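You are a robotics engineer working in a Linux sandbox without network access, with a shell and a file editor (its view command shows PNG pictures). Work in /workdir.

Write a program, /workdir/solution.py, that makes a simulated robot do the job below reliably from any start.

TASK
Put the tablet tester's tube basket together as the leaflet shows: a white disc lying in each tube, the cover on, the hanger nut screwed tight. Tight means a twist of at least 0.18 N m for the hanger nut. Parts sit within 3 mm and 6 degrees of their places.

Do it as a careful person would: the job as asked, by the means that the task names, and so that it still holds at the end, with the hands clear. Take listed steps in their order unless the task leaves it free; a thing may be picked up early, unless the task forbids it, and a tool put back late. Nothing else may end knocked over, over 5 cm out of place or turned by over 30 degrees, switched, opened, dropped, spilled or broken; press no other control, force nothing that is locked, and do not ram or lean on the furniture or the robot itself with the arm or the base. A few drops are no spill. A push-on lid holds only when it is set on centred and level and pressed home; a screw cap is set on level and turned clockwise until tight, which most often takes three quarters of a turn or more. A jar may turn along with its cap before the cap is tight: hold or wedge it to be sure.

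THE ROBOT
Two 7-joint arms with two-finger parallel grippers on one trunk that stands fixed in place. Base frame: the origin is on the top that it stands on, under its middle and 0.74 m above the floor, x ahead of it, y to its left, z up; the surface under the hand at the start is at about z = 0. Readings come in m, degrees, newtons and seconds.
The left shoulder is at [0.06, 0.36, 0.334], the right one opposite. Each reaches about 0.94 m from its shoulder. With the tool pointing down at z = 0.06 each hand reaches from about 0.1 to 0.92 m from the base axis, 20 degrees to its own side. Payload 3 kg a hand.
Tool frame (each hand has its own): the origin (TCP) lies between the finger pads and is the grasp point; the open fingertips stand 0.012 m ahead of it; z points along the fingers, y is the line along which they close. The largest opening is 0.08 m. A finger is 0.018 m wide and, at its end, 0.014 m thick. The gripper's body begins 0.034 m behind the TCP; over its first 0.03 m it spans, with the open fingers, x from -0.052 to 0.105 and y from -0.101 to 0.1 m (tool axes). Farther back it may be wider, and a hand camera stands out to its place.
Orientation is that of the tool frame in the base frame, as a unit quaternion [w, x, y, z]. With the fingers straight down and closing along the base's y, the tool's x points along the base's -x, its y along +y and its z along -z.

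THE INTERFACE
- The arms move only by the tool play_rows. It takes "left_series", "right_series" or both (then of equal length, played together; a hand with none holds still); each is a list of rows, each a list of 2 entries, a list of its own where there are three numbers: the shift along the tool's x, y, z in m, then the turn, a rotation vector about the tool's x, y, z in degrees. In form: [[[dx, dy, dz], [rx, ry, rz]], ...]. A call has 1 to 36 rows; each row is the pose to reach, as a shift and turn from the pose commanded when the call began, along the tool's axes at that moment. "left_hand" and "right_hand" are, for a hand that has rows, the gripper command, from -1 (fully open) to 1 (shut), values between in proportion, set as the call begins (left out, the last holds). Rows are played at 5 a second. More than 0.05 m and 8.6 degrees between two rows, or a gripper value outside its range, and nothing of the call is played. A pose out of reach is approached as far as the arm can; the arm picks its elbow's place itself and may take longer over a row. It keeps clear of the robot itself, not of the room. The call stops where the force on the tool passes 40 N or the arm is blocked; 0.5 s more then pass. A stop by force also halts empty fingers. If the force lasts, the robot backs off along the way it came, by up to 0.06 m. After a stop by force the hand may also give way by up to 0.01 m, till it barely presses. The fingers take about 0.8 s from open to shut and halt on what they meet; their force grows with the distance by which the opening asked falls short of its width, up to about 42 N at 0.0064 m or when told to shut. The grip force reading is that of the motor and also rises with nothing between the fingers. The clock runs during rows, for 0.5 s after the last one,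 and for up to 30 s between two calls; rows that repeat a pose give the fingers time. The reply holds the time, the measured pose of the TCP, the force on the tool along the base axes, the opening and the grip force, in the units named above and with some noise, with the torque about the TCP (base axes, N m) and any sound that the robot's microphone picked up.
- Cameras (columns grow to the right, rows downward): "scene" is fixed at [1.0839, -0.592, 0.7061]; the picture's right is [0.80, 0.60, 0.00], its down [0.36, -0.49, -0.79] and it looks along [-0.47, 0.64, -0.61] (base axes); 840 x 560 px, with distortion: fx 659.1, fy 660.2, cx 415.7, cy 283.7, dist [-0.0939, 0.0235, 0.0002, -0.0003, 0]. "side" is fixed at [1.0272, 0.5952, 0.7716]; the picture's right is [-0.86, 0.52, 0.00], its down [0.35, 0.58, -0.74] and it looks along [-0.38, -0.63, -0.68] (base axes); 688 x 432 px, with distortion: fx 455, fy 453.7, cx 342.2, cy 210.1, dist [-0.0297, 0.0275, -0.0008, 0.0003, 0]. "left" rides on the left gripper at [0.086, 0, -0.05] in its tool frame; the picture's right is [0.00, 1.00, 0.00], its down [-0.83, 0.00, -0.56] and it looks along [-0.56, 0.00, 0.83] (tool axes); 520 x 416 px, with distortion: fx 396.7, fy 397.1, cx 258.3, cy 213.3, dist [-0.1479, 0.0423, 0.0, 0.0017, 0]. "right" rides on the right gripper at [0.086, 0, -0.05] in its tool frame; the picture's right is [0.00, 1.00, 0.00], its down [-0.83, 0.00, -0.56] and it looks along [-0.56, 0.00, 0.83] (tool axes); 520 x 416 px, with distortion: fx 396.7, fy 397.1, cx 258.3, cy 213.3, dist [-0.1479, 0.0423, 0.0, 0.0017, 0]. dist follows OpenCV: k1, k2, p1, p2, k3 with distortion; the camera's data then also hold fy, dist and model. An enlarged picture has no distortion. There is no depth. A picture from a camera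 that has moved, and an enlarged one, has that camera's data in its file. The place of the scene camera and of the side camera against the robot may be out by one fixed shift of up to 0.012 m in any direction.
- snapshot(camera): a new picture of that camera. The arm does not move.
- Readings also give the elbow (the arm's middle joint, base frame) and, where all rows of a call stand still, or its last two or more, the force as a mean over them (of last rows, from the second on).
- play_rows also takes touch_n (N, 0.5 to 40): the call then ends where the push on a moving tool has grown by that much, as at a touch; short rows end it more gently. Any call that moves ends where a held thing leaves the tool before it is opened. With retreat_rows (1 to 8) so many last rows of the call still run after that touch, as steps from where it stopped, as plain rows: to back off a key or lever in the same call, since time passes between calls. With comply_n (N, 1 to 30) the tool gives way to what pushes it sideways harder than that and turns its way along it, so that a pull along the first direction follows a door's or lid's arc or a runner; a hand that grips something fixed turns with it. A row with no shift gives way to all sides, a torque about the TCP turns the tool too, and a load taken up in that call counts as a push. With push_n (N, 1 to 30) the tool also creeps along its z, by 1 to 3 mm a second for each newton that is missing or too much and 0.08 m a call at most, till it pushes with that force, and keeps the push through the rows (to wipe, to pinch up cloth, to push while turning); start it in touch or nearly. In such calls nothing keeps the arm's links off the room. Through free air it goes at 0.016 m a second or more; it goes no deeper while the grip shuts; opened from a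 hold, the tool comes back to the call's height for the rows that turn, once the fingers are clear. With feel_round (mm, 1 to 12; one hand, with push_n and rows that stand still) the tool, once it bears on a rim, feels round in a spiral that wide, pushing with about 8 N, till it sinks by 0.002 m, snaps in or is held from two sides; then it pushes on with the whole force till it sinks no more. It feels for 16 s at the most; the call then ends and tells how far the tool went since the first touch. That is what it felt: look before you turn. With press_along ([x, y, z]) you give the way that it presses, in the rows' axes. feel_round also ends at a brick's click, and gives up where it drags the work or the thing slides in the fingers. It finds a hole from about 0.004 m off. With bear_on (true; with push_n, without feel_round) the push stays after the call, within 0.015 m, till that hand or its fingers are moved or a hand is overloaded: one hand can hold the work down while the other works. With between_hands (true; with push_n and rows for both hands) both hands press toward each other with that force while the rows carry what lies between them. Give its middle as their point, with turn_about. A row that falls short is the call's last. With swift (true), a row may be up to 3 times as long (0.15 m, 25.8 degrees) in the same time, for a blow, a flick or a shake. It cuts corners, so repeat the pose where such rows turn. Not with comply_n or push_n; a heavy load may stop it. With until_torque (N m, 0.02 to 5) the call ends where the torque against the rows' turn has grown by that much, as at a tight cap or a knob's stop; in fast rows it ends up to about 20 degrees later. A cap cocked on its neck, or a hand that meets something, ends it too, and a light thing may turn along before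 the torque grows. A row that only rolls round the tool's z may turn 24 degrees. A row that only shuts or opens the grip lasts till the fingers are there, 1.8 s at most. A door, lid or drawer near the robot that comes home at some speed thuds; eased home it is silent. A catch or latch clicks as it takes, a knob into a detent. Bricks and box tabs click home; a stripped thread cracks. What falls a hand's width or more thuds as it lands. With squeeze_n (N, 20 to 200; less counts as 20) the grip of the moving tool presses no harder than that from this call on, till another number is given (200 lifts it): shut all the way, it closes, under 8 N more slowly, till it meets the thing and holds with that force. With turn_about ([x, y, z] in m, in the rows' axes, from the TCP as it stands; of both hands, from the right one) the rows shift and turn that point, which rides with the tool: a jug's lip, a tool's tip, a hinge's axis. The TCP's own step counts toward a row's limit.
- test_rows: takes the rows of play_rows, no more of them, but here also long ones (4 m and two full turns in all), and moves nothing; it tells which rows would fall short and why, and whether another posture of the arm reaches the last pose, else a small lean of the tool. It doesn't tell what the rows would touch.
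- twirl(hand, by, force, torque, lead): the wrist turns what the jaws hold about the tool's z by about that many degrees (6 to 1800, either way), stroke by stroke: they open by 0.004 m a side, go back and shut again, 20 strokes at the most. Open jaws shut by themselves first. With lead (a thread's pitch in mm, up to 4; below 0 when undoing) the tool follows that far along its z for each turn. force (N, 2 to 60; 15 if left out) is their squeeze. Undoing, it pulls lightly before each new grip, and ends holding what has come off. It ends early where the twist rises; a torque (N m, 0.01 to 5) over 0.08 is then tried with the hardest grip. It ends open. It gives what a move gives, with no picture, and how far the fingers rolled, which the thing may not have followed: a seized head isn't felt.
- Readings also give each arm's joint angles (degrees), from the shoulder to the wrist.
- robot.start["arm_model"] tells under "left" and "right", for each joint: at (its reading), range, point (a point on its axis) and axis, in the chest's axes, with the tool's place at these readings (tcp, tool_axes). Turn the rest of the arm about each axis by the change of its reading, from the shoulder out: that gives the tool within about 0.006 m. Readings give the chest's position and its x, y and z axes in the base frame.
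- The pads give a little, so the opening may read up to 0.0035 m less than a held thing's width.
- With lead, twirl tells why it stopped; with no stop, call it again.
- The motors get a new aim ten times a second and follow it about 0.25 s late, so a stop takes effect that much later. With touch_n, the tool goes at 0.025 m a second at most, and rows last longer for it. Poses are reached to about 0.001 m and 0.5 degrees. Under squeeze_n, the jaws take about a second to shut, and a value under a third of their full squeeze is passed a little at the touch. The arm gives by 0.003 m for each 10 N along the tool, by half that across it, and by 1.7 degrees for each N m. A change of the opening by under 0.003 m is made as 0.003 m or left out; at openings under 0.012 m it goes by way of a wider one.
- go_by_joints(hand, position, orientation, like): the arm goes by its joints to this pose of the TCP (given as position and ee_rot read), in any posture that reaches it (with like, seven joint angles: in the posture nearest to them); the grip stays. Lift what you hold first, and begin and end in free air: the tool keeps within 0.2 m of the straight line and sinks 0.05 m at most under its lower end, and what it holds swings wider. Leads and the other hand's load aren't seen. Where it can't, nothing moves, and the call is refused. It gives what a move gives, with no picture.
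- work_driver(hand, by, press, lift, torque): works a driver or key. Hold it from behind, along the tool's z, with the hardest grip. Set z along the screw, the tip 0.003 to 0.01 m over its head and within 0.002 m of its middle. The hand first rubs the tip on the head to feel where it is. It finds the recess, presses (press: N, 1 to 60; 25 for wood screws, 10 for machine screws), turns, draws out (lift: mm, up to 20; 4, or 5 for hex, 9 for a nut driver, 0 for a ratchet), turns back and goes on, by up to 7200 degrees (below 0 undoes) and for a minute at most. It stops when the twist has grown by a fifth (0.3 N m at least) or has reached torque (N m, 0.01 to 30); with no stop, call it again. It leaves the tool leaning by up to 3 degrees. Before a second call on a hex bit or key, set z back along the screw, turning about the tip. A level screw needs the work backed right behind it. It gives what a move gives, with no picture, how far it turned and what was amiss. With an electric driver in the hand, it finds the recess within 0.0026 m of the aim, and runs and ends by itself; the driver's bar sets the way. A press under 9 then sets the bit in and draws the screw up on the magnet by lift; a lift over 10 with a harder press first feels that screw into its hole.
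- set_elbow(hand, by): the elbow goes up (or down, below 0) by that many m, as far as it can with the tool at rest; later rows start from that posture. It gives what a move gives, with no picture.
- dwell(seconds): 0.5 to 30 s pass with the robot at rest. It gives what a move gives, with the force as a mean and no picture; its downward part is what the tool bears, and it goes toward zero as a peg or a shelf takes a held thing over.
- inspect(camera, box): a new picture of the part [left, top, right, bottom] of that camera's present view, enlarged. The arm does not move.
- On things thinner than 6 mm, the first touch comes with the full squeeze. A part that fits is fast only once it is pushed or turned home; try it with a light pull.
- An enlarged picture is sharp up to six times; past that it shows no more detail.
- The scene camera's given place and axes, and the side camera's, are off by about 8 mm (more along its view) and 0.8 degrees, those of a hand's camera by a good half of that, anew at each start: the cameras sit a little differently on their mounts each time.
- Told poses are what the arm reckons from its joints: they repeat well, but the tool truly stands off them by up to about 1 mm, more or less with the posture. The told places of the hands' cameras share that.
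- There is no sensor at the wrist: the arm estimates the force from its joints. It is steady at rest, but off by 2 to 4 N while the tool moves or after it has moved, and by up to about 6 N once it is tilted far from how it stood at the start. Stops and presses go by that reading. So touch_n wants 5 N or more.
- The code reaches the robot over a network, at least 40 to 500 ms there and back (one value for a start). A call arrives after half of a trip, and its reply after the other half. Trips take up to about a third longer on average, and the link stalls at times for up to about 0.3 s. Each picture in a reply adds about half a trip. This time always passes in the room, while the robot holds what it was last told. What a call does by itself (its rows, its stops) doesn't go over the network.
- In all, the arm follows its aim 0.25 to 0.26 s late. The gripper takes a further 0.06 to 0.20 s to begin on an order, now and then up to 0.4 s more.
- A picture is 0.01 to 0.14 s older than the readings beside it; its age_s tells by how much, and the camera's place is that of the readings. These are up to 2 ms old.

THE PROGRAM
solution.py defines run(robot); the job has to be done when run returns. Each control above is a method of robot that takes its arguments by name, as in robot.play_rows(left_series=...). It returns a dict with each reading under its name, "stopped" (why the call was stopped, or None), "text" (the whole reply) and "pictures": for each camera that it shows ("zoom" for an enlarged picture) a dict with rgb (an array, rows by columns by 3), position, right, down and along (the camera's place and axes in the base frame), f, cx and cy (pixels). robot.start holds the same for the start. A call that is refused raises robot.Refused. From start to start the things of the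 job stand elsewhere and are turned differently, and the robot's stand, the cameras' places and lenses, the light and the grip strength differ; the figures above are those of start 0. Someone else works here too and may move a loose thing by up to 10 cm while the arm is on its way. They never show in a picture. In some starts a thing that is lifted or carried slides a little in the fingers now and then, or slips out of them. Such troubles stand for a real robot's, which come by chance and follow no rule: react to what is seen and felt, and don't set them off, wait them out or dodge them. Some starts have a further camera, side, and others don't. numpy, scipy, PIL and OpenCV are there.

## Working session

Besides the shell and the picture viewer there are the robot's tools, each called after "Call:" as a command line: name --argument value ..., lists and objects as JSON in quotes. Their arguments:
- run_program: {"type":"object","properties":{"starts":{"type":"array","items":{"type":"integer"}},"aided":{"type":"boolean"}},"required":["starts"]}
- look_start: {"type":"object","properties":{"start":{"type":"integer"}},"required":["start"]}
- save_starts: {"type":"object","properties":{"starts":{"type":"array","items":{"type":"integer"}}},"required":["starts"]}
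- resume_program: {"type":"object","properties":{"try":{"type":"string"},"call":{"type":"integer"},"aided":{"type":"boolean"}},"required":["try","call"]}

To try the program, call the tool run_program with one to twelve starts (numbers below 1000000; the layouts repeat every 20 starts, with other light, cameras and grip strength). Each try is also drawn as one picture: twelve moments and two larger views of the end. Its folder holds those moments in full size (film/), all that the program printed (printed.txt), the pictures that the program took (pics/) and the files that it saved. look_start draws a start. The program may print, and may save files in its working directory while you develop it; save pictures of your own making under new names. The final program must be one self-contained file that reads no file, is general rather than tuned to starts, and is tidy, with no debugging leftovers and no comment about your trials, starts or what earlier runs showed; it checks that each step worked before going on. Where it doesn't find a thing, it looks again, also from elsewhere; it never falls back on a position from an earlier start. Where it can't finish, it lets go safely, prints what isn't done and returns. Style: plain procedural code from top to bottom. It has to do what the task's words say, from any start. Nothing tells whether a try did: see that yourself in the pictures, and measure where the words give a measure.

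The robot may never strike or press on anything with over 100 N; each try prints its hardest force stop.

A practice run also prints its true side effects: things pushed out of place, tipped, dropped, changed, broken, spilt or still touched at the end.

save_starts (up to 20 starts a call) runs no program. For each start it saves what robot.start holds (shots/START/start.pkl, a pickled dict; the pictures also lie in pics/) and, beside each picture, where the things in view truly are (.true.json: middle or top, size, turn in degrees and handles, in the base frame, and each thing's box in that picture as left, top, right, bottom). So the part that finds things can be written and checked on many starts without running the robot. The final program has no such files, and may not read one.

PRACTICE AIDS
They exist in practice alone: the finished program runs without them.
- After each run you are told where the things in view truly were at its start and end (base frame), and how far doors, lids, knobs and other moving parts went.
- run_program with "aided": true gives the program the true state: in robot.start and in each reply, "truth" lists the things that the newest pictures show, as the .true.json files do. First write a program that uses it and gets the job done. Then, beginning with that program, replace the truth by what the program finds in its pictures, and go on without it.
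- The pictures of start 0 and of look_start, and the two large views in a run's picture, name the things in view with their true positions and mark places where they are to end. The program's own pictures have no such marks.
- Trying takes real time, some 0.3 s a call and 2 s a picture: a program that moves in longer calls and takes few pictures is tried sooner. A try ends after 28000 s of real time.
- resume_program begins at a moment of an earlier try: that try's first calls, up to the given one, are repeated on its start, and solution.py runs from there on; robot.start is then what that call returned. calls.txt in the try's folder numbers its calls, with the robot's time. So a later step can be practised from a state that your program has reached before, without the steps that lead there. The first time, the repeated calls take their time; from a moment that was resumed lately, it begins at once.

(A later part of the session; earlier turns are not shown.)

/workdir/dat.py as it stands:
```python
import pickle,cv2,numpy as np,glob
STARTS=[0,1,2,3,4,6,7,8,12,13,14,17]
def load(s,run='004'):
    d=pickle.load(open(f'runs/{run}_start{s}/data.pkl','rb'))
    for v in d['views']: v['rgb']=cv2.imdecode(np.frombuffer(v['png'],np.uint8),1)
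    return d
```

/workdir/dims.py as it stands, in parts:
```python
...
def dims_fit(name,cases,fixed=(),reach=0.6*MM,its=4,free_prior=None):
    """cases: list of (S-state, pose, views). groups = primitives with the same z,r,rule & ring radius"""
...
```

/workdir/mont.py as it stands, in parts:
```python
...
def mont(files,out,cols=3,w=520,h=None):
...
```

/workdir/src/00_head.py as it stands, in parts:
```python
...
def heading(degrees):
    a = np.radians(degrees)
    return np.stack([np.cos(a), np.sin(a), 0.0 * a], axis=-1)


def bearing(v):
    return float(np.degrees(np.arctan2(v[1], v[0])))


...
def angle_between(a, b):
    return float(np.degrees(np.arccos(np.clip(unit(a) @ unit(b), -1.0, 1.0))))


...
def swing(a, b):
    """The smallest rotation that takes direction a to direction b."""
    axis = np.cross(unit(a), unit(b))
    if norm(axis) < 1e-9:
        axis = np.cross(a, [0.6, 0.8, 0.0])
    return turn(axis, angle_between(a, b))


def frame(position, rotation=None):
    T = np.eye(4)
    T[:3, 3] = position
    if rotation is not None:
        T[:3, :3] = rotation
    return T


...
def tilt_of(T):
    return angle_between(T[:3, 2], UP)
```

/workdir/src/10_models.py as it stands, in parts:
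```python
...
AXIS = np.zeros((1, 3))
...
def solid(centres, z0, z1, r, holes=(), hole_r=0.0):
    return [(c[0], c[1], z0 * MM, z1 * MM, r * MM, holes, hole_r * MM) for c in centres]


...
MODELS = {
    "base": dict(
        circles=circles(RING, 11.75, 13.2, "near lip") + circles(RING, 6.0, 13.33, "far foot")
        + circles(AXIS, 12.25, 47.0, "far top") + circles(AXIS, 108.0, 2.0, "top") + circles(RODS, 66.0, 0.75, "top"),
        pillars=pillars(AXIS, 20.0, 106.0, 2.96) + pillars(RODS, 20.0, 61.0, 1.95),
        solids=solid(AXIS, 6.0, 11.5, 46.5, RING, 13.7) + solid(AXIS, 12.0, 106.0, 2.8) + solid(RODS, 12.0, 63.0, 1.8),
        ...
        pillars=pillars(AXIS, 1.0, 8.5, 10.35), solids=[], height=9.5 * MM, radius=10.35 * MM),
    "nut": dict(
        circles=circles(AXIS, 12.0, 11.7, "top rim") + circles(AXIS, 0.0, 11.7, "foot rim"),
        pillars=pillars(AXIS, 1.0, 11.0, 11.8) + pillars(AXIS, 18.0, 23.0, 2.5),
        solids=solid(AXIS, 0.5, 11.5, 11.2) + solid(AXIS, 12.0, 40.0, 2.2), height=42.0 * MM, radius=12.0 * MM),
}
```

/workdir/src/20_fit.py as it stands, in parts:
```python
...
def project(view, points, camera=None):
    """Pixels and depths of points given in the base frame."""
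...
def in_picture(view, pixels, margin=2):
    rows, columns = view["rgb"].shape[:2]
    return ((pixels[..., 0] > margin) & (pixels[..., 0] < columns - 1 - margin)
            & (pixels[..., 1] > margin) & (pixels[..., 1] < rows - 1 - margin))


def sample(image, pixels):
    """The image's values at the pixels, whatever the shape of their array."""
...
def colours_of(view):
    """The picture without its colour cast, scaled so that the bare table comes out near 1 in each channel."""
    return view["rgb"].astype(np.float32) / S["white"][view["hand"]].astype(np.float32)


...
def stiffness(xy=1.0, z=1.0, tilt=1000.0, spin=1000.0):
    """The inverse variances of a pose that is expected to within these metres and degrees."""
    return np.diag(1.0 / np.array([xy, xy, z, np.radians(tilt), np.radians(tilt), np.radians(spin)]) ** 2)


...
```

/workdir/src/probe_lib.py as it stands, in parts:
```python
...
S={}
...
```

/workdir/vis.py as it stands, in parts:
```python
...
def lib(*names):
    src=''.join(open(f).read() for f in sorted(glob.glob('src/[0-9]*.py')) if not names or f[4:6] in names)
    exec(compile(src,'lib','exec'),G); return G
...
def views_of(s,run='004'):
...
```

View /workdir/start0/pics/000_scene.png

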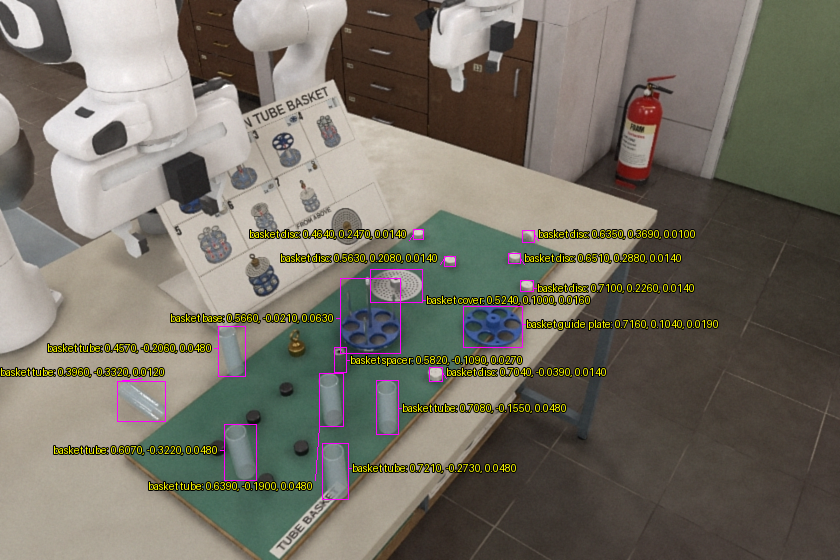

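```bash
cd /workdir && cat dims.py mont.py t4.py && head -40 all_truth.txt && python3 -c "
import pickle
d=pickle.load(open('shots/0/start.pkl','rb'))
print(d.keys())
import json
print(json.dumps(d['arm_model']))
print(d['text'][:1500])
"
```

```text
from vis import *
globals().update(lib())
def dims_fit(name,cases,fixed=(),reach=0.6*MM,its=4,free_prior=None):
    """cases: list of (S-state, pose, views). groups = primitives with the same z,r,rule & ring radius"""
    m=MODELS[name]
    prims=[('c',i) for i in range(len(m['circles']))]+[('p',i) for i in range(len(m['pillars']))]
    def key(p):
        c=m['circles'][p[1]] if p[0]=='c' else m['pillars'][p[1]]
        return (p[0],round(np.hypot(c[0],c[1]),5))+tuple(c[2:])
    keys=[]; 
    for p in prims:
        if key(p) not in keys: keys.append(key(p))
    grp=np.array([keys.index(key(p)) for p in prims]); K=len(keys); tot=np.zeros(3*K)
    poses=[c[1] for c in cases]
    for it in range(its):
        H=np.eye(3*K)/(1*MM)**2; g=np.zeros(3*K); cnt=np.zeros(K); wsum=np.zeros(K); rs=np.zeros(K)
        for f in fixed: H[f,f]+=1e14
        for ci,(st,_,views,prior) in enumerate(cases):
            S.update(st); pose,s=fit(m,poses[ci],views,reach,prior); poses[ci]=pose
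            A=[];O=[];W=[];N=[]
            for v in views:
                pixel = norm(camera_of(v)[:3, 3] - pose[:3, 3]) / v["focal"][0]
                pts,_,num=edges_in_view(m,pose,v,max(1.2*MM,3*pixel))
                off,ch,w,num=edge_rows(m,pose,v,reach)
                if len(off)==0: continue
                d=ch[:,:3]@pose[:3,:3]; C=np.array([(m['circles'][p[1]] if p[0]=='c' else m['pillars'][p[1]])[:2] for p in prims])[num]
                B=np.zeros((len(off),3*K)); r=np.arange(len(off)); gi=grp[num]
                B[r,3*gi]=d[:,2]*(num<len(m['circles'])); B[r,3*gi+1]=(unit(pts[:,:2]-C)*d[:,:2]).sum(1); B[r,3*gi+2]=(unit(C)*d[:,:2]).sum(1)
                A.append(np.c_[ch,B]);O.append(off);W.append(w);N.append(gi)
            A=np.concatenate(A);O=np.concatenate(O);W0=np.concatenate(W);N=np.concatenate(N)
            W=W0/(1+(O/(reach*0.5))**2)**2/(0.3*MM)**2
            HH=A.T@(W[:,None]*A); gg=A.T@(W*O); HH[:6,:6]+=prior
            X=np.linalg.solve(HH[:6,:6],np.c_[HH[:6,6:],gg[:6]])
            H+=HH[6:,6:]-HH[6:,:6]@X[:,:-1]; g+=gg[6:]-HH[6:,:6]@X[:,-1]
            np.add.at(cnt,N,1); np.add.at(wsum,N,W0); np.add.at(rs,N,np.abs(O)*W0)
        st=np.linalg.solve(H,g); tot+=st
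        for pi,p in enumerate(prims):
            dz,dr,dR=st[3*grp[pi]:3*grp[pi]+3]
            L=m['circles'] if p[0]=='c' else m['pillars']; c=list(L[p[1]]); u=unit(c[:2]); c[0]+=u[0]*dR; c[1]+=u[1]*dR
            if p[0]=='c': c[2]+=dz; c[3]+=dr
            else: c[4]+=dr
            L[p[1]]=tuple(c)
    for k in range(K):
        p=prims[list(grp).index(k)]; c=(m['circles'] if p[0]=='c' else m['pillars'])[p[1]]
        print(name,k,p[0],'ring %.2f'%(np.hypot(c[0],c[1])*1000),[round(float(a)*1000,2) if not isinstance(a,str) else a for a in c[2:]],'n',int(cnt[k]),'w %.2f'%(wsum[k]/max(cnt[k],1)),'res %.2f'%(rs[k]/max(wsum[k],1e-9)*1000))
    return poses
def calibrated(s,verbose=False):
    V,T=views_of(s); b=[t for t in T if t['name']=='basket base'][0]; out={}
    for h in HANDS:
        vs=[v for v in V if v['tag']=='base' and v['hand']==h]
        p0=frame(b['centre'][:2]+[0.009],turn(UP,b['yaw']))
        p,sup,sh=fit_mount(MODELS['base'],p0,vs,8*MM,stiffness(0.01,0.005,0.15,3)); out[h]=p
        if verbose: print(s,h,'sup %.2f'%sup,'pose',(difference(p,p0)*[1e3,1e3,1e3,57.3,57.3,57.3]).round(2),'mount',(difference(S['mount error'][h],np.eye(4))*[1e3,1e3,1e3,57.3,57.3,57.3]).round(2),'shift %.2f'%(np.abs(sh).max()*1e3))
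    return V,T,out
if __name__=='__main__':
    cases=[]
    for s in STARTS[:8]:
        V,T,P=calibrated(s)
        for h in HANDS:
            for v in V:
                if v['tag']=='base' and v['hand']==h: cases.append(({'white':dict(S['white']),'mount error':dict(S['mount error'])},P[h],[v],stiffness(0.001,0.001,0.2,1)))
    dims_fit('base',cases,fixed=[3*1],reach=2*MM,its=2)
    dims_fit('base',cases,fixed=[3*1],reach=0.7*MM)
    for s in STARTS[:6]: calibrated(s,True)
import sys,cv2,numpy as np
def mont(files,out,cols=3,w=520,h=None):
    ims=[cv2.imread(f) if isinstance(f,str) else f for f in files]
    ims=[cv2.resize(i,(w,int(round(i.shape[0]*w/i.shape[1]))),interpolation=cv2.INTER_AREA if i.shape[1]>w else cv2.INTER_CUBIC) for i in ims]
    h=h or max(i.shape[0] for i in ims)
    rows=(len(ims)+cols-1)//cols
    M=np.zeros((rows*h,cols*w,3),np.uint8)
    for k,i in enumerate(ims):
        i=i[:h]
        M[k//cols*h:k//cols*h+i.shape[0],k%cols*w:k%cols*w+w]=i
        if isinstance(files[k],str): cv2.putText(M,files[k].split('/')[-1][:-4],(k%cols*w+2,k//cols*h+12),0,0.4,(0,255,255),1)
    cv2.imwrite(out,M)
if __name__=='__main__':
    mont(sys.argv[4:],sys.argv[1],int(sys.argv[2]),int(sys.argv[3]))
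from dims import *
cases=[];ims=[];cal={}
for s in STARTS:
    V,T,P=calibrated(s)
    st={'white':dict(S['white']),'mount error':dict(S['mount error'])}; cal[s]=(st,P)
    o=[]
    for h in HANDS:
        e=[]
        for v in V:
            if v['tag']=='survey' and v['hand']==h and in_picture(v,project(v,P[h][:3,3])[0],60):
                p,sup=fit(MODELS['base'],P[h],[v],2*MM,stiffness(0.01,0.01,0.2,3))
                if sup>0.3: e.append(difference(p,P[h])[:3]*1000)
        o.append((np.mean(e,0).round(1).tolist() if e else None,round(S['mount error'][h][2,3]*1000,1)))
    print(s,o)
    vs=[v for v in V if v['tag'][0]=='nut']; P0=np.array(vs[0]['tag'][1]); best=(0,None)
    for yaw in list(range(0,360,30))+[None]:
        if yaw is None: p=frame([P0[0],P0[1],0.009])
        else: a=heading(yaw); p=frame(np.array([P0[0],P0[1],0.021])-a*0.009,swing(UP,a))
        p,sup=fit(MODELS['nut'],p,vs,5*MM,stiffness(0.006,0.002,12,12),finest=0.6*MM)
        if sup>best[0]: best=(sup,p)
    p=best[1]; print('   nut %.2f'%best[0],p[:3,3].round(4),'tilt %.1f'%tilt_of(p),'base dist %.3f'%norm(p[:2,3]-P['right'][:2,3]))
    cases.append((st,p,vs,stiffness(0.003,0.003,5,5)))
    if s in (0,1,13):
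        ims.append(draw(MODELS['nut'],p,vs[0]))
        if s==1:
            ax=p[:3,2]; F=frame(p[:3,3]+ax*0.02,np.c_[ax,np.cross(UP,ax),np.cross(ax,np.cross(UP,ax))]); 
            ims.append(rectify(vs[2],F,0,0.03,0.0001))
pickle.dump(cal,open('cal.pkl','wb'))
dims_fit('nut',cases,fixed=[3],reach=1.2*MM,its=3);dims_fit('nut',cases,fixed=[3],reach=0.6*MM,its=3)
other=pickle.load(open('other.pkl','rb')); dims_fit('plate',other['plate'],reach=0.8*MM)
mont(ims,'v/a.png',4,420)
--- 0 ['scene', 'right', 'left', 'side'] [0.579, 0.2399, 0.3556] [0.5527, -0.2961, 0.352] [0.0, 0.0001, 0.3339] [0.06, 0.36, 0.0] {'scene': ((560, 840, 3), 659.1), 'right': ((416, 520, 3), 396.7), 'left': ((416, 520, 3), 396.7), 'side': ((432, 688, 3), 455.0)}
   scene [ 1.0839 -0.592   0.7061] side [1.0272 0.5952 0.7716]
    base [0.566, -0.021, 0.063] [0.094, 0.094, 0.108] 91.0 0 [0.009, 0.117] 
    cover [0.524, 0.1, 0.016] [0.09, 0.09, 0.014] 86.0 0 [0.009, 0.024] 
    disc [0.464, 0.247, 0.014] [0.021, 0.021, 0.01] -143.0 0 [0.009, 0.019] 
    disc [0.563, 0.208, 0.014] [0.021, 0.021, 0.01] 15.0 0 [0.009, 0.019] 
    disc [0.635, 0.369, 0.01] [0.021, 0.021, 0.01] 1.0 90 [-0.004, 0.025] 
    disc [0.651, 0.288, 0.014] [0.021, 0.021, 0.01] -35.0 0 [0.009, 0.019] 
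    disc [0.704, -0.039, 0.014] [0.021, 0.021, 0.01] -147.0 0 [0.009, 0.019] 
    disc [0.71, 0.226, 0.014] [0.021, 0.021, 0.01] 56.0 0 [0.009, 0.019] 
    guide plate [0.716, 0.104, 0.019] [0.094, 0.094, 0.02] -139.0 0 [0.009, 0.029] 
    spacer [0.582, -0.109, 0.027] [0.016, 0.016, 0.036] -110.0 0 [0.009, 0.045] 
    tube [0.396, -0.332, 0.012] [0.026, 0.026, 0.078] -89.0 90 [-0.003, 0.028] 
    tube [0.457, -0.206, 0.048] [0.026, 0.026, 0.078] 75.0 0 [0.009, 0.087] 
    tube [0.607, -0.322, 0.048] [0.026, 0.026, 0.078] 50.0 0 [0.009, 0.087] 
    tube [0.639, -0.19, 0.048] [0.026, 0.026, 0.078] -39.0 0 [0.009, 0.087] 
    tube [0.708, -0.155, 0.048] [0.026, 0.026, 0.078] 109.0 0 [0.009, 0.087] 
    tube [0.721, -0.273, 0.048] [0.026, 0.026, 0.078] 7.0 0 [0.009, 0.087] 
--- 1 ['scene', 'right', 'left', 'side'] [0.5306, 0.1961, 0.3058] [0.5333, -0.167, 0.3608] [-0.0001, -0.0, 0.3339] [0.06, 0.36, 0.0] {'scene': ((560, 840, 3), 547.7), 'right': ((416, 520, 3), 396.7), 'left': ((416, 520, 3), 396.7), 'side': ((432, 688, 3), 569.0)}
   scene [1.1325 0.4777 0.7467] side [ 1.2629 -0.7267  0.9639]
    base [0.504, 0.013, 0.063] [0.094, 0.094, 0.108] 158.0 0 [0.009, 0.117] 
    cover [0.412, 0.158, 0.016] [0.09, 0.09, 0.014] 135.0 0 [0.009, 0.024] 
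    disc [0.468, 0.293, 0.014] [0.021, 0.021, 0.01] 34.0 0 [0.009, 0.019] 
    disc [0.544, 0.222, 0.014] [0.021, 0.021, 0.01] 160.0 0 [0.009, 0.019] 
    disc [0.558, 0.145, 0.014] [0.021, 0.021, 0.01] -17.0 0 [0.009, 0.019] 
    disc [0.581, 0.411, 0.01] [0.021, 0.021, 0.01] 129.0 44 [-0.003, 0.023] 
    disc [0.588, 0.2, 0.014] [0.021, 0.021, 0.01] -152.0 0 [0.009, 0.019] 
    disc [0.668, 0.368, 0.014] [0.021, 0.021, 0.01] 47.0 0 [0.009, 0.019] 
    guide plate [0.684, 0.157, 0.018] [0.094, 0.094, 0.02] 159.0 10 [-0.002, 0.038] 
    spacer [0.597, -0.021, 0.027] [0.016, 0.016, 0.036] 61.0 0 [0.009, 0.045] 
    tube [0.336, -0.081, 0.013] [0.026, 0.026, 0.078] 92.0 90 [-0.004, 0.03] 
    tube [0.408, -0.268, 0.048] [0.026, 0.026, 0.078] 97.0 0 [0.009, 0.087] 
    tube [0.465, -0.173, 0.048] [0.026, 0.026, 0.078] -143.0 0 [0.009, 0.087] 
    tube [0.473, -0.398, 0.039] [0.026, 0.026, 0.078] -148.0 0 [0.0, 0.078] 
    tube [0.518, -0.211, 0.048] [0.026, 0.026, 0.078] 36.0 0 [0.009, 0.087] 
    tube [0.716, 0.029, 0.012] [0.026, 0.026, 0.078] -87.0 90 [-0.003, 0.028] 
--- 2 ['scene', 'right', 'left', 'side'] [0.5067, 0.2633, 0.3511] [0.6665, -0.1264, 0.2665] [0.0001, -0.0001, 0.3338] [0.06, 0.36, 0.0] {'scene': ((560, 840, 3), 692.5), 'right': ((416, 520, 3), 396.7), 'left': ((416, 520, 3), 396.7), 'side': ((432, 688, 3), 522.2)}
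   scene [1.0246 0.9973 0.9865] side [-0.0996  0.0965  0.7677]
    base [0.601, 0.09, 0.063] [0.094, 0.094, 0.108] 179.0 0 [0.009, 0.117] 
    cover [0.591, 0.264, 0.016] [0.09, 0.09, 0.014] -74.0 0 [0.009, 0.024] 
dict_keys(['stopped', 'text', 't', 'left_position', 'left_ee_rot', 'left_ft_force', 'left_wrist_torque', 'left_grip_width', 'left_finger_force', 'left_joint angles', 'left_elbow', 'right_position', 'right_ee_rot', 'right_ft_force', 'right_wrist_torque', 'right_grip_width', 'right_finger_force', 'right_joint angles', 'right_elbow', 'chest position', 'chest axes', 'pictures', 'arm_model'])
{"left": {"at": [8.15, -3.58, 4.79, 119.24, 0.31, 64.32, 12.8], "range": [[-164.0, 164.0], [-99.0, 99.0], [-164.0, 164.0], [6.0, 174.0], [-164.0, 164.0], [-33.0, 179.0], [-209.0, 119.0]], "point": [[0.06, 0.36, 0.0], [0.06, 0.36, 0.0], [0.0405, 0.3628, 0.3154], [0.1207, 0.3444, 0.3205], [0.493, 0.2594, 0.2285], [0.493, 0.2594, 0.2285], [0.5788, 0.24, 0.1215]], "axis": [[0.0, 0.0, -1.0], [0.1417, 0.9899, 0.0], [0.0618, -0.0088, -0.9981], [0.2236, 0.9747, 0.0052], [-0.8789, 0.1994, 0.4332], [0.2213, 0.9752, 0.0003], [-0.0002, -0.0002, 1.0]], "slides": [false, false, false, false, false, false, false], "tcp": [0.5789, 0.24, 0.0215], "tool_axes": [[-1.0, -0.0002, -0.0002], [-0.0002, 1.0, 0.0002], [0.0002, 0.0002, -1.0]]}, "right": {"at": [3.06, -9.55, 4.14, 126.43, 0.76, 63.1, 6.82], "range": [[-164.0, 164.0], [-99.0, 99.0], [-164.0, 164.0], [6.0, 174.0], [-164.0, 164.0], [-33.0, 179.0], [-209.0, 119.0]], "point": [[0.06, -0.36, 0.0], [0.06, -0.36, 0.0], [0.0076, -0.3628, 0.3117], [0.0883, -0.3525, 0.3253], [0.4653, -0.3065, 0.2252], [0.4653, -0.3065, 0.2252], [0.5527, -0.2961, 0.1182]], "axis": [[0.0, 0.0, 1.0], [-0.0533, 0.9986, 0.0], [-0.1657, -0.0089, 0.9861], [-0.1243, 0.9922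, -0.012], [0.8856, 0.1055, -0.4524], [-0.1184, 0.993, -0.0002], [0.0001, -0.0002, -1.0]], "slides": [false, false, false, false, false, false, false], "tcp": [0.5527, -0.2961, 0.0182], "tool_axes": [[-1.0, 0.0004, -0.0001], [0.0004, 1.0, -0.0002], [0.0001, -0.0002, -1.0]]}}
t: 0.0
left_position: [0.579, 0.2399, 0.3556]
left_ee_rot: [0.0, 0.0, 1.0, 0.0]
left_ft_force: [0.0, 0.0, 0.0]
left_wrist_torque: [0.0, 0.0, 0.0]
left_grip_width: 0.0801
left_finger_force: 0.1
left_joint angles: [8.1, -3.6, 4.8, 119.2, 0.3, 64.3, 12.8]
left_elbow: [0.1208, 0.3439, 0.6551]
right_position: [0.5527, -0.2961, 0.352]
right_ee_rot: [0.0, 0.0, 1.0, 0.0]
right_ft_force: [0.0, 0.0, 0.0]
right_wrist_torque: [0.0, 0.0, 0.0]
right_grip_width: 0.0801
right_finger_force: 0.1
right_joint angles: [3.1, -9.6, 4.1, 126.4, 0.8, 63.1, 6.8]
right_elbow: [0.088, -0.3528, 0.659]
chest position: [0.0, 0.0001, 0.3339]
chest axes: [[1.0, 0.0, 0.0], [0.0, 1.0, 0.0], [0.0, 0.0, 1.0]]
```

```bash
cd /workdir && cat > t5.py <<'EOF'
from vis import *
import sys
globals().update(lib())
cal=pickle.load(open('cal.pkl','rb'))
s=int(sys.argv[1])
V,T=views_of(s); S.update(cal[s][0])
ims=[np.clip(colours_of(v)*200,0,255).astype(np.uint8)[...,::-1].copy() for v in V if v['tag']=='survey']
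mont([ims[i] for i in (0,3,1,2,5,6,9,7,8,11)][:9],'v/a.png',3,520)
EOF
python3 t5.py 1; cut -c1-200 all_truth.txt | grep -v "^   scene" | awk '/^---/{print $1,$2} !/^---/{ if ($0 !~ / 0 \[0.009/) print }'
```

```text
--- 0
    disc [0.635, 0.369, 0.01] [0.021, 0.021, 0.01] 1.0 90 [-0.004, 0.025] 
    tube [0.396, -0.332, 0.012] [0.026, 0.026, 0.078] -89.0 90 [-0.003, 0.028] 
--- 1
    disc [0.581, 0.411, 0.01] [0.021, 0.021, 0.01] 129.0 44 [-0.003, 0.023] 
    guide plate [0.684, 0.157, 0.018] [0.094, 0.094, 0.02] 159.0 10 [-0.002, 0.038] 
    tube [0.336, -0.081, 0.013] [0.026, 0.026, 0.078] 92.0 90 [-0.004, 0.03] 
    tube [0.473, -0.398, 0.039] [0.026, 0.026, 0.078] -148.0 0 [0.0, 0.078] 
    tube [0.716, 0.029, 0.012] [0.026, 0.026, 0.078] -87.0 90 [-0.003, 0.028] 
--- 2
    disc [0.67, 0.464, 0.01] [0.021, 0.021, 0.01] -180.0 90 [-0.004, 0.025] 
    guide plate [0.736, 0.179, 0.017] [0.094, 0.094, 0.02] -123.0 9 [-0.003, 0.037] 
    tube [0.404, -0.037, 0.012] [0.026, 0.026, 0.078] -104.0 90 [-0.006, 0.031] 
--- 3
    disc [0.426, -0.062, 0.005] [0.021, 0.021, 0.01] 59.0 180 [0.0, 0.01] 
    disc [0.44, 0.2, 0.01] [0.021, 0.021, 0.01] 134.0 45 [-0.003, 0.024] 
--- 4
    guide plate [0.45, 0.046, 0.018] [0.094, 0.094, 0.02] 92.0 10 [0.0, 0.036] 
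    tube [0.404, -0.225, 0.012] [0.026, 0.026, 0.078] 90.0 90 [-0.006, 0.031] 
    tube [0.416, -0.043, 0.013] [0.026, 0.026, 0.078] 89.0 90 [-0.001, 0.027] 
--- 5
--- 6
    disc [0.44, 0.328, 0.01] [0.021, 0.021, 0.01] 39.0 42 [-0.003, 0.023] 
    guide plate [0.731, 0.126, 0.019] [0.094, 0.094, 0.02] -57.0 11 [-0.003, 0.041] 
    tube [0.729, -0.352, 0.013] [0.026, 0.026, 0.078] -177.0 90 [-0.004, 0.03] 
--- 7
    cover [0.549, 0.412, 0.016] [0.09, 0.09, 0.014] 114.0 12 [-0.003, 0.035] 
    disc [0.438, 0.065, 0.01] [0.021, 0.021, 0.01] -137.0 39 [-0.003, 0.023] 
--- 8
    cover [0.599, 0.361, 0.015] [0.09, 0.09, 0.014] 39.0 10 [-0.003, 0.032] 
    tube [0.676, -0.448, 0.012] [0.026, 0.026, 0.078] 0.0 90 [-0.006, 0.031] 
--- 9
    disc [0.737, 0.312, 0.01] [0.021, 0.021, 0.01] 88.0 90 [-0.004, 0.025] 
    guide plate [0.725, 0.056, 0.018] [0.094, 0.094, 0.02] -141.0 10 [-0.003, 0.039] 
--- 10
--- 11
    disc [0.697, 0.428, 0.005] [0.021, 0.021, 0.01] 135.0 0 [0.0, 0.01] 
--- 12
    disc [0.439, -0.027, 0.01] [0.021, 0.021, 0.01] -2.0 40 [-0.001, 0.02] 
    disc [0.54, 0.411, 0.01] [0.021, 0.021, 0.01] -166.0 42 [-0.002, 0.022] 
    disc [0.743, 0.321, 0.005] [0.021, 0.021, 0.01] -168.0 180 [0.0, 0.01] 
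--- 13
    tube [0.357, -0.135, 0.02] [0.026, 0.026, 0.078] 80.0 78 [-0.006, 0.046] 
--- 14
    cover [0.44, 0.098, 0.015] [0.09, 0.09, 0.014] -5.0 11 [-0.001, 0.032] 
    disc [0.732, 0.16, 0.01] [0.021, 0.021, 0.01] -91.0 90 [-0.002, 0.022] 
--- 15
    disc [0.678, 0.136, 0.01] [0.021, 0.021, 0.01] -99.0 44 [-0.002, 0.022] 
    tube [0.352, -0.391, 0.012] [0.026, 0.026, 0.078] -86.0 90 [-0.006, 0.031] 
--- 16
    disc [0.69, 0.347, 0.01] [0.021, 0.021, 0.01] 94.0 90 [-0.002, 0.022] 
--- 17
    disc [0.439, -0.02, 0.01] [0.021, 0.021, 0.01] 13.0 43 [-0.002, 0.022] 
    tube [0.766, -0.101, 0.013] [0.026, 0.026, 0.078] 78.0 90 [-0.003, 0.029] 
--- 18
    disc [0.438, 0.312, 0.01] [0.021, 0.021, 0.01] 40.0 43 [-0.003, 0.023] 
    tube [0.681, -0.408, 0.039] [0.026, 0.026, 0.078] -76.0 0 [0.0, 0.078] 
--- 19
```

View /workdir/v/a.png

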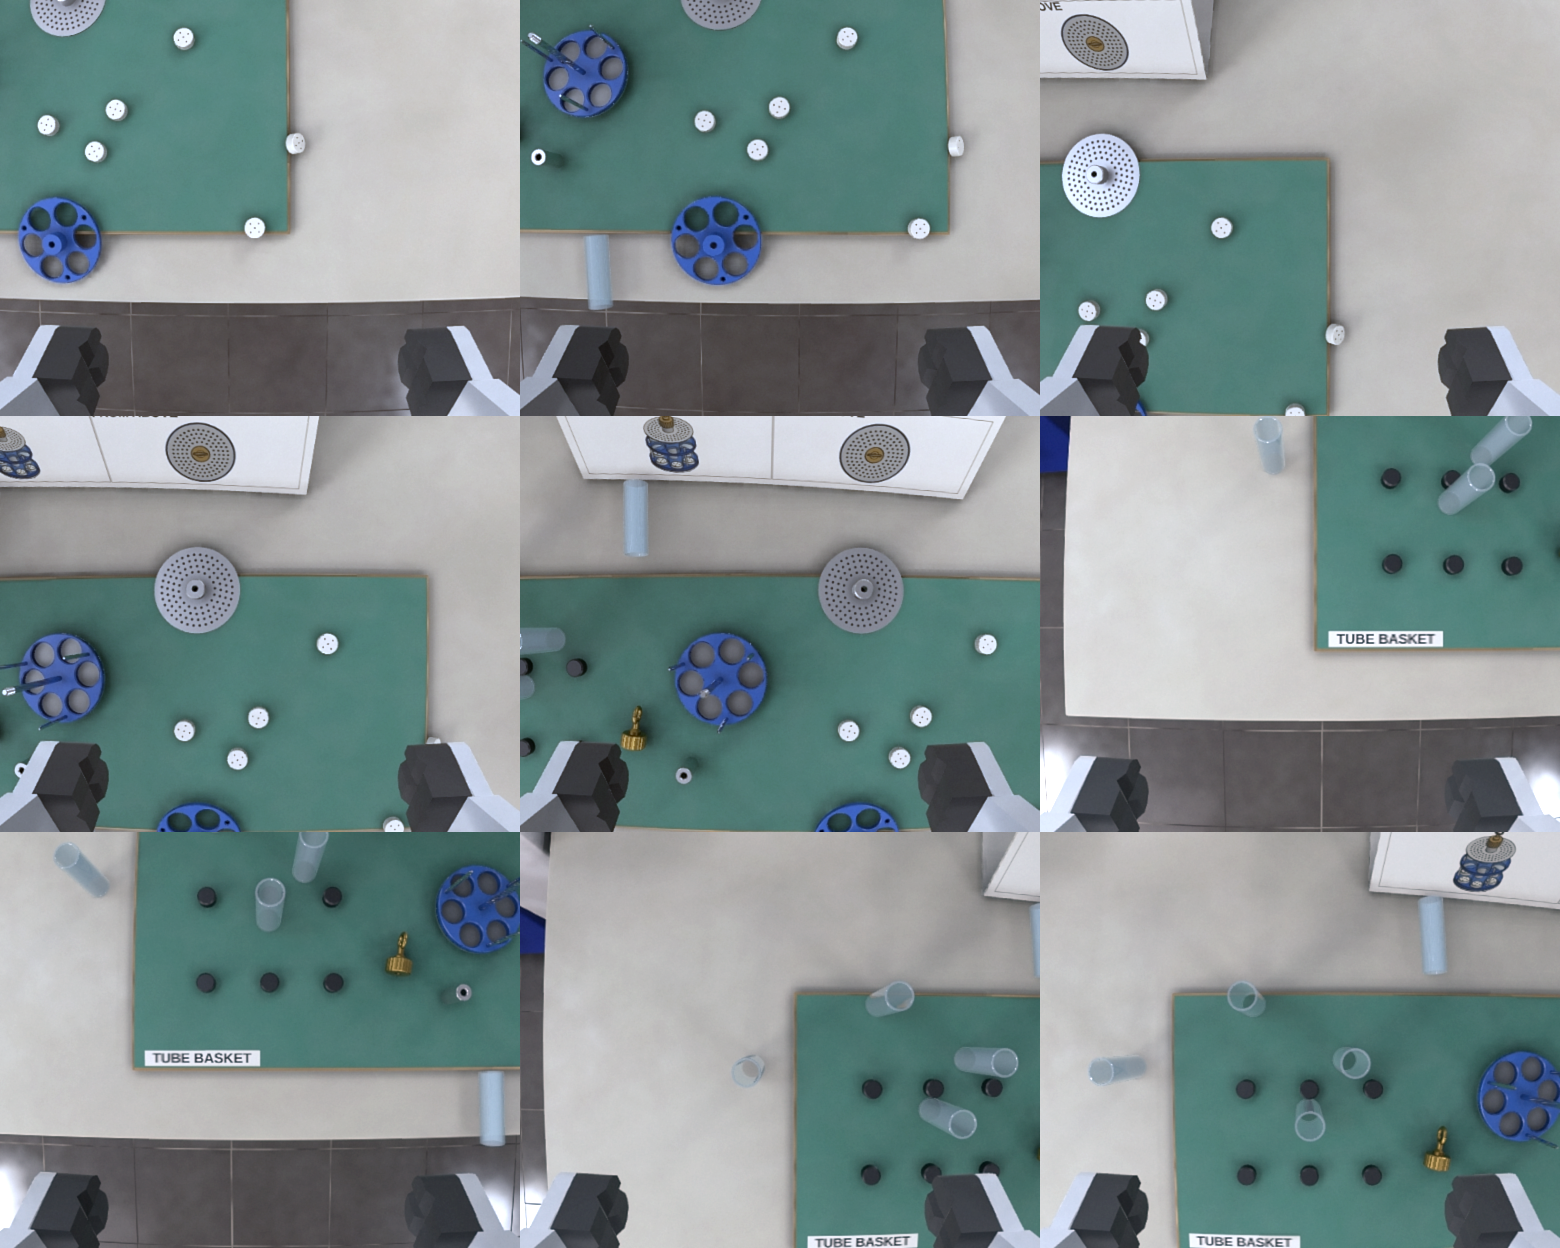

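```bash
cd /workdir && df -h . | tail -1; ls runs/004_start0/pics | head -5; head -5 runs/004_start0/calls.txt | cut -c1-200; cat > t6.py <<'EOF'
from vis import *
globals().update(lib())
cal=pickle.load(open('cal.pkl','rb'))
ims=[]
for s in (0,1,2,13):
    V,T=views_of(s); S.update(cal[s][0])
    ims+=[v['rgb'][60:360,110:410,::-1].copy() for v in V if v['tag'][0]=='nut']
mont(ims,'v/a.png',6,260)
d=load(1)
for v in d['views'][::4]:
    q=v['read']['ee_rot']; R=Rotation.from_quat(q[1:]+q[:1]).as_matrix()@np.diag([-1,1,-1.])
    print(v['hand'],v['read']['position'],Rotation.from_matrix(R).as_euler('ZYX',degrees=True).round(0),v['read']['joint angles'])
EOF
python3 t6.py
```

```text
/dev/vda        252G  2.0G   80G   3% /
000_left.json
000_left.png
000_right.json
000_right.png
000_scene.json
1 2.9 s play_rows
2 4.9 s play_rows
3 7.0 s play_rows
4 7.3 s snapshot
5 9.9 s play_rows
left [0.6929, 0.3691, 0.3297] [-0. 34.  0.] [1.9, 47.4, -5.3, 45.6, 2.4, 121.1, -2.4]
left [0.6919, 0.2208, 0.3289] [ 0. 34. -0.] [2.3, 58.2, 25.1, 29.0, -11.0, 127.6, 18.3]
left [0.4054, 0.0122, 0.2101] [ 0. -5.  0.] [11.9, -0.8, 34.1, 140.4, -5.3, 36.9, 50.1]
left [0.6517, 0.1298, 0.2182] [40. 10. -0.] [7.7, 24.9, 13.0, 101.4, 3.7, 59.4, 57.6]
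left [0.4549, 0.1577, 0.2169] [ 0. 34.  0.] [-4.2, 10.9, 27.0, 122.4, 8.2, 79.6, 20.1]
left [0.5482, 0.4382, 0.2111] [-40.  10.  -0.] [-25.1, 4.2, 18.2, 131.6, -11.1, 51.9, -39.4]
right [0.4929, -0.3702, 0.3286] [ 0. 34.  0.] [7.9, 2.4, -9.1, 114.0, -0.3, 97.7, -1.3]
right [0.4937, -0.0701, 0.3297] [ 0. 34.  0.] [21.8, 14.7, 6.3, 98.3, 14.1, 97.5, 26.4]
right [0.4889, -0.0489, 0.2241] [75.  5. -0.] [30.8, 6.8, 6.0, 126.3, -5.0, 50.9, -34.8]
right [0.6409, -0.0217, 0.2269] [-0. 34. -0.] [24.9, 54.6, 1.0, 48.6, 13.9, 107.5, 26.5]
right [0.5302, -0.0482, 0.2225] [-40.  10.  -0.] [37.8, 12.2, -6.9, 119.4, 14.2, 52.9, 62.2]
right [0.3332, -0.0867, 0.2181] [70. 20.  0.] [44.4, -7.6, 3.6, 143.2, -7.4, 63.0, -17.4]
right [0.4496, -0.2673, 0.2183] [-0. 34.  0.] [28.3, 4.6, -18.0, 129.1, 7.3, 80.5, 6.7]
```

View /workdir/v/a.png

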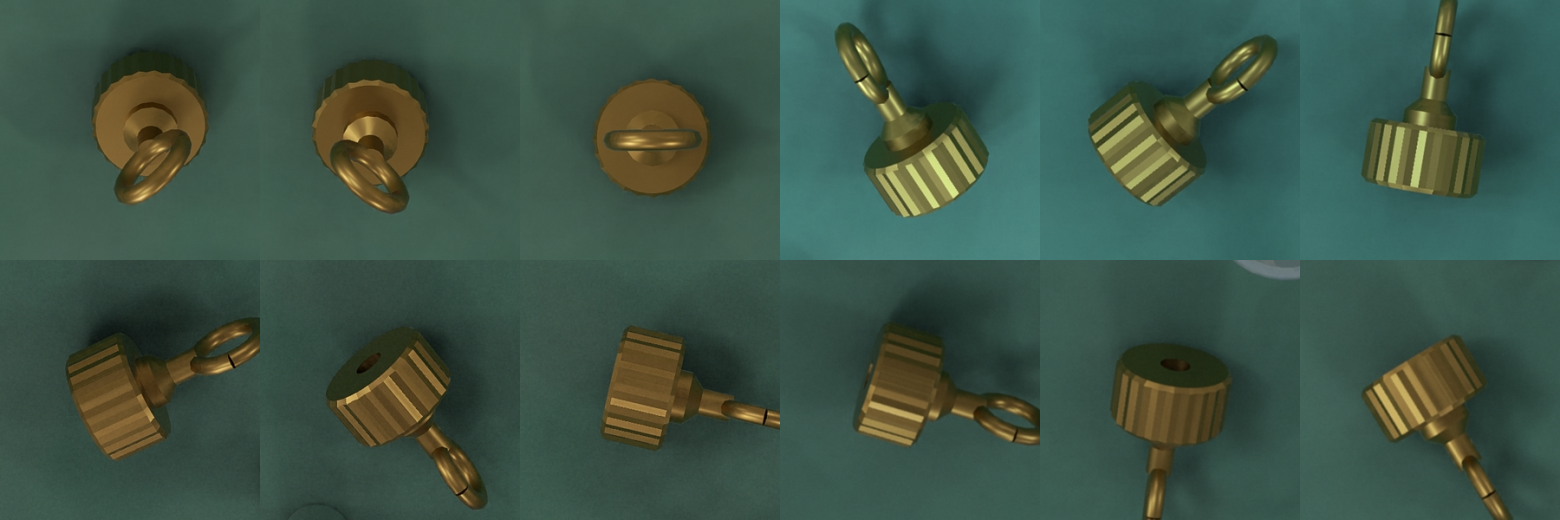

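```bash
cd /workdir && python3 - <<'EOF'
s=open('src/10_models.py').read()
i=s.index('    "nut": dict(')
s=s[:i]+'''    "nut": dict(
        circles=circles(AXIS, 13.3, 11.7, "top rim") + circles(AXIS, 0.4, 11.7, "foot rim")
        + circles(AXIS, 0.0, 3.0, "underside"),
        pillars=pillars(AXIS, 1.0, 13.0, 11.8) + pillars(AXIS, 14.3, 16.7, 5.5) + pillars(AXIS, 20.5, 25.0, 2.5),
        solids=solid(AXIS, 0.5, 13.2, 11.2) + solid(AXIS, 13.0, 17.0, 5.0) + solid(AXIS, 17.0, 42.0, 2.1),
        height=44.0 * MM, radius=12.0 * MM),
}
'''
open('src/10_models.py','w').write(s)
EOF
cat > t4.py <<'EOF'
from dims import *
cases=[];ims=[];cal=pickle.load(open('cal.pkl','rb'))
for s in STARTS:
    V,T=views_of(s); st=cal[s][0]; S.update(st)
    vs=[v for v in V if v['tag'][0]=='nut']; P0=np.array(vs[0]['tag'][1]); res=[]
    for yaw in list(range(0,360,30))+[None]:
        if yaw is None: p=frame([P0[0],P0[1],0.009])
        else: a=heading(yaw); p=frame(np.array([P0[0],P0[1],0.021])-a*0.009,swing(UP,a))
        p,sup=fit(MODELS['nut'],p,vs,5*MM,stiffness(0.006,0.002,12,12),finest=0.6*MM)
        res.append((sup,p))
    res.sort(key=lambda a:-a[0]); p=res[0][1]
    oth=[r[0] for r in res if angle_between(r[1][:3,2],p[:3,2])>30][0]
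    print(s,'nut %.2f other %.2f'%(res[0][0],oth),p[:3,3].round(4),'tilt %.1f'%tilt_of(p),'dir %.0f'%bearing(p[:3,2]), 'base at %.0f'%bearing(cal[s][1]['right'][:3,3]-p[:3,3]))
    cases.append((st,p,vs,stiffness(0.003,0.003,5,5)))
dims_fit('nut',cases,fixed=[3],reach=1.2*MM,its=3);dims_fit('nut',cases,fixed=[3],reach=0.6*MM,its=3)
EOF
python3 t4.py
```

```text
0 nut 0.62 other 0.41 [ 0.5015 -0.1213  0.0089] tilt 1.3 dir -133 base at 58
1 nut 0.43 other 0.43 [ 0.5684 -0.0678  0.0208] tilt 92.9 dir -119 base at 128
2 nut 0.80 other 0.51 [ 0.5214 -0.0233  0.0222] tilt 90.4 dir 76 base at 55
3 nut 0.71 other 0.44 [ 0.5613 -0.1115  0.0208] tilt 88.7 dir -43 base at 38
4 nut 0.43 other 0.34 [0.7002 0.0478 0.0214] tilt 83.1 dir 60 base at -171
6 nut 0.80 other 0.50 [ 0.542  -0.0055  0.0217] tilt 92.1 dir -119 base at 70
7 nut 0.50 other 0.45 [ 0.5281 -0.0588  0.0207] tilt 82.8 dir -8 base at 68
8 nut 0.63 other 0.44 [ 0.5475 -0.1136  0.0209] tilt 90.2 dir -82 base at 77
12 nut 0.47 other 0.46 [ 0.5021 -0.0772  0.0088] tilt 7.3 dir -180 base at 58
13 nut 0.71 other 0.65 [ 0.4638 -0.0233  0.0212] tilt 90.3 dir 33 base at -11
14 nut 0.74 other 0.71 [ 0.6253 -0.032   0.0222] tilt 89.2 dir -58 base at 179
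17 nut 0.79 other 0.72 [ 0.4978 -0.1773  0.0214] tilt 92.5 dir -53 base at 61
nut 0 c ring 0.00 [13.59, 12.07, 'top rim'] n 1382 w 0.83 res 0.38
nut 1 c ring 0.00 [0.4, 11.86, 'foot rim'] n 1407 w 0.87 res 0.33
nut 2 c ring 0.00 [0.28, 3.11, 'underside'] n 195 w 0.90 res 0.31
nut 3 p ring 0.00 [1.0, 13.0, 11.63] n 566 w 0.82 res 0.32
nut 4 p ring 0.00 [14.3, 16.7, 5.57] n 54 w 0.75 res 0.39
nut 5 p ring 0.00 [20.5, 25.0, 2.52] n 190 w 0.71 res 0.39
nut 0 c ring 0.00 [13.65, 12.2, 'top rim'] n 1400 w 0.74 res 0.23
nut 1 c ring 0.00 [0.4, 11.95, 'foot rim'] n 1392 w 0.78 res 0.19
nut 2 c ring 0.00 [0.34, 3.27, 'underside'] n 208 w 0.77 res 0.20
nut 3 p ring 0.00 [1.0, 13.0, 11.55] n 566 w 0.76 res 0.19
nut 4 p ring 0.00 [14.3, 16.7, 5.63] n 54 w 0.70 res 0.24
nut 5 p ring 0.00 [20.5, 25.0, 2.57] n 190 w 0.65 res 0.22
```

```bash
cd /workdir && cat > t7.py <<'EOF'
from vis import *
globals().update(lib())
cal=pickle.load(open('cal.pkl','rb'))
def mosaic(V,z,res=0.002,box=(0.1,0.9,-0.65,0.65)):
    xs=np.arange(box[0],box[1],res); ys=np.arange(box[2],box[3],res); X,Y=np.meshgrid(xs,ys,indexing='ij'); P=np.stack([X,Y,0*X+z],-1)
    st=[]
    for v in V:
        px=project(v,P)[0]; c=sample(colours_of(v),px); ok=in_picture(v,px)&~((px[...,1]>315)&(np.abs(px[...,0]-258)>130))
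        c[~ok]=np.nan; st.append(c)
    return np.nan_to_num(np.nanmedian(st,axis=0))
ims=[]
import warnings; warnings.simplefilter('ignore')
for s in (2,4,13,14):
    V,T=views_of(s); S.update(cal[s][0])
    ims.append(np.clip(mosaic([v for v in V if v['tag']=='survey'],0.004)*200,0,255).astype(np.uint8)[...,::-1].copy())
mont(ims,'v/a.png',2,650)
mont(['shots/%d/pics/000_side.png'%s for s in (2,)]+['shots/1/pics/000_scene.png'],'v/b.png',2,700)
EOF
python3 t7.py
```

```text
(no output)
```

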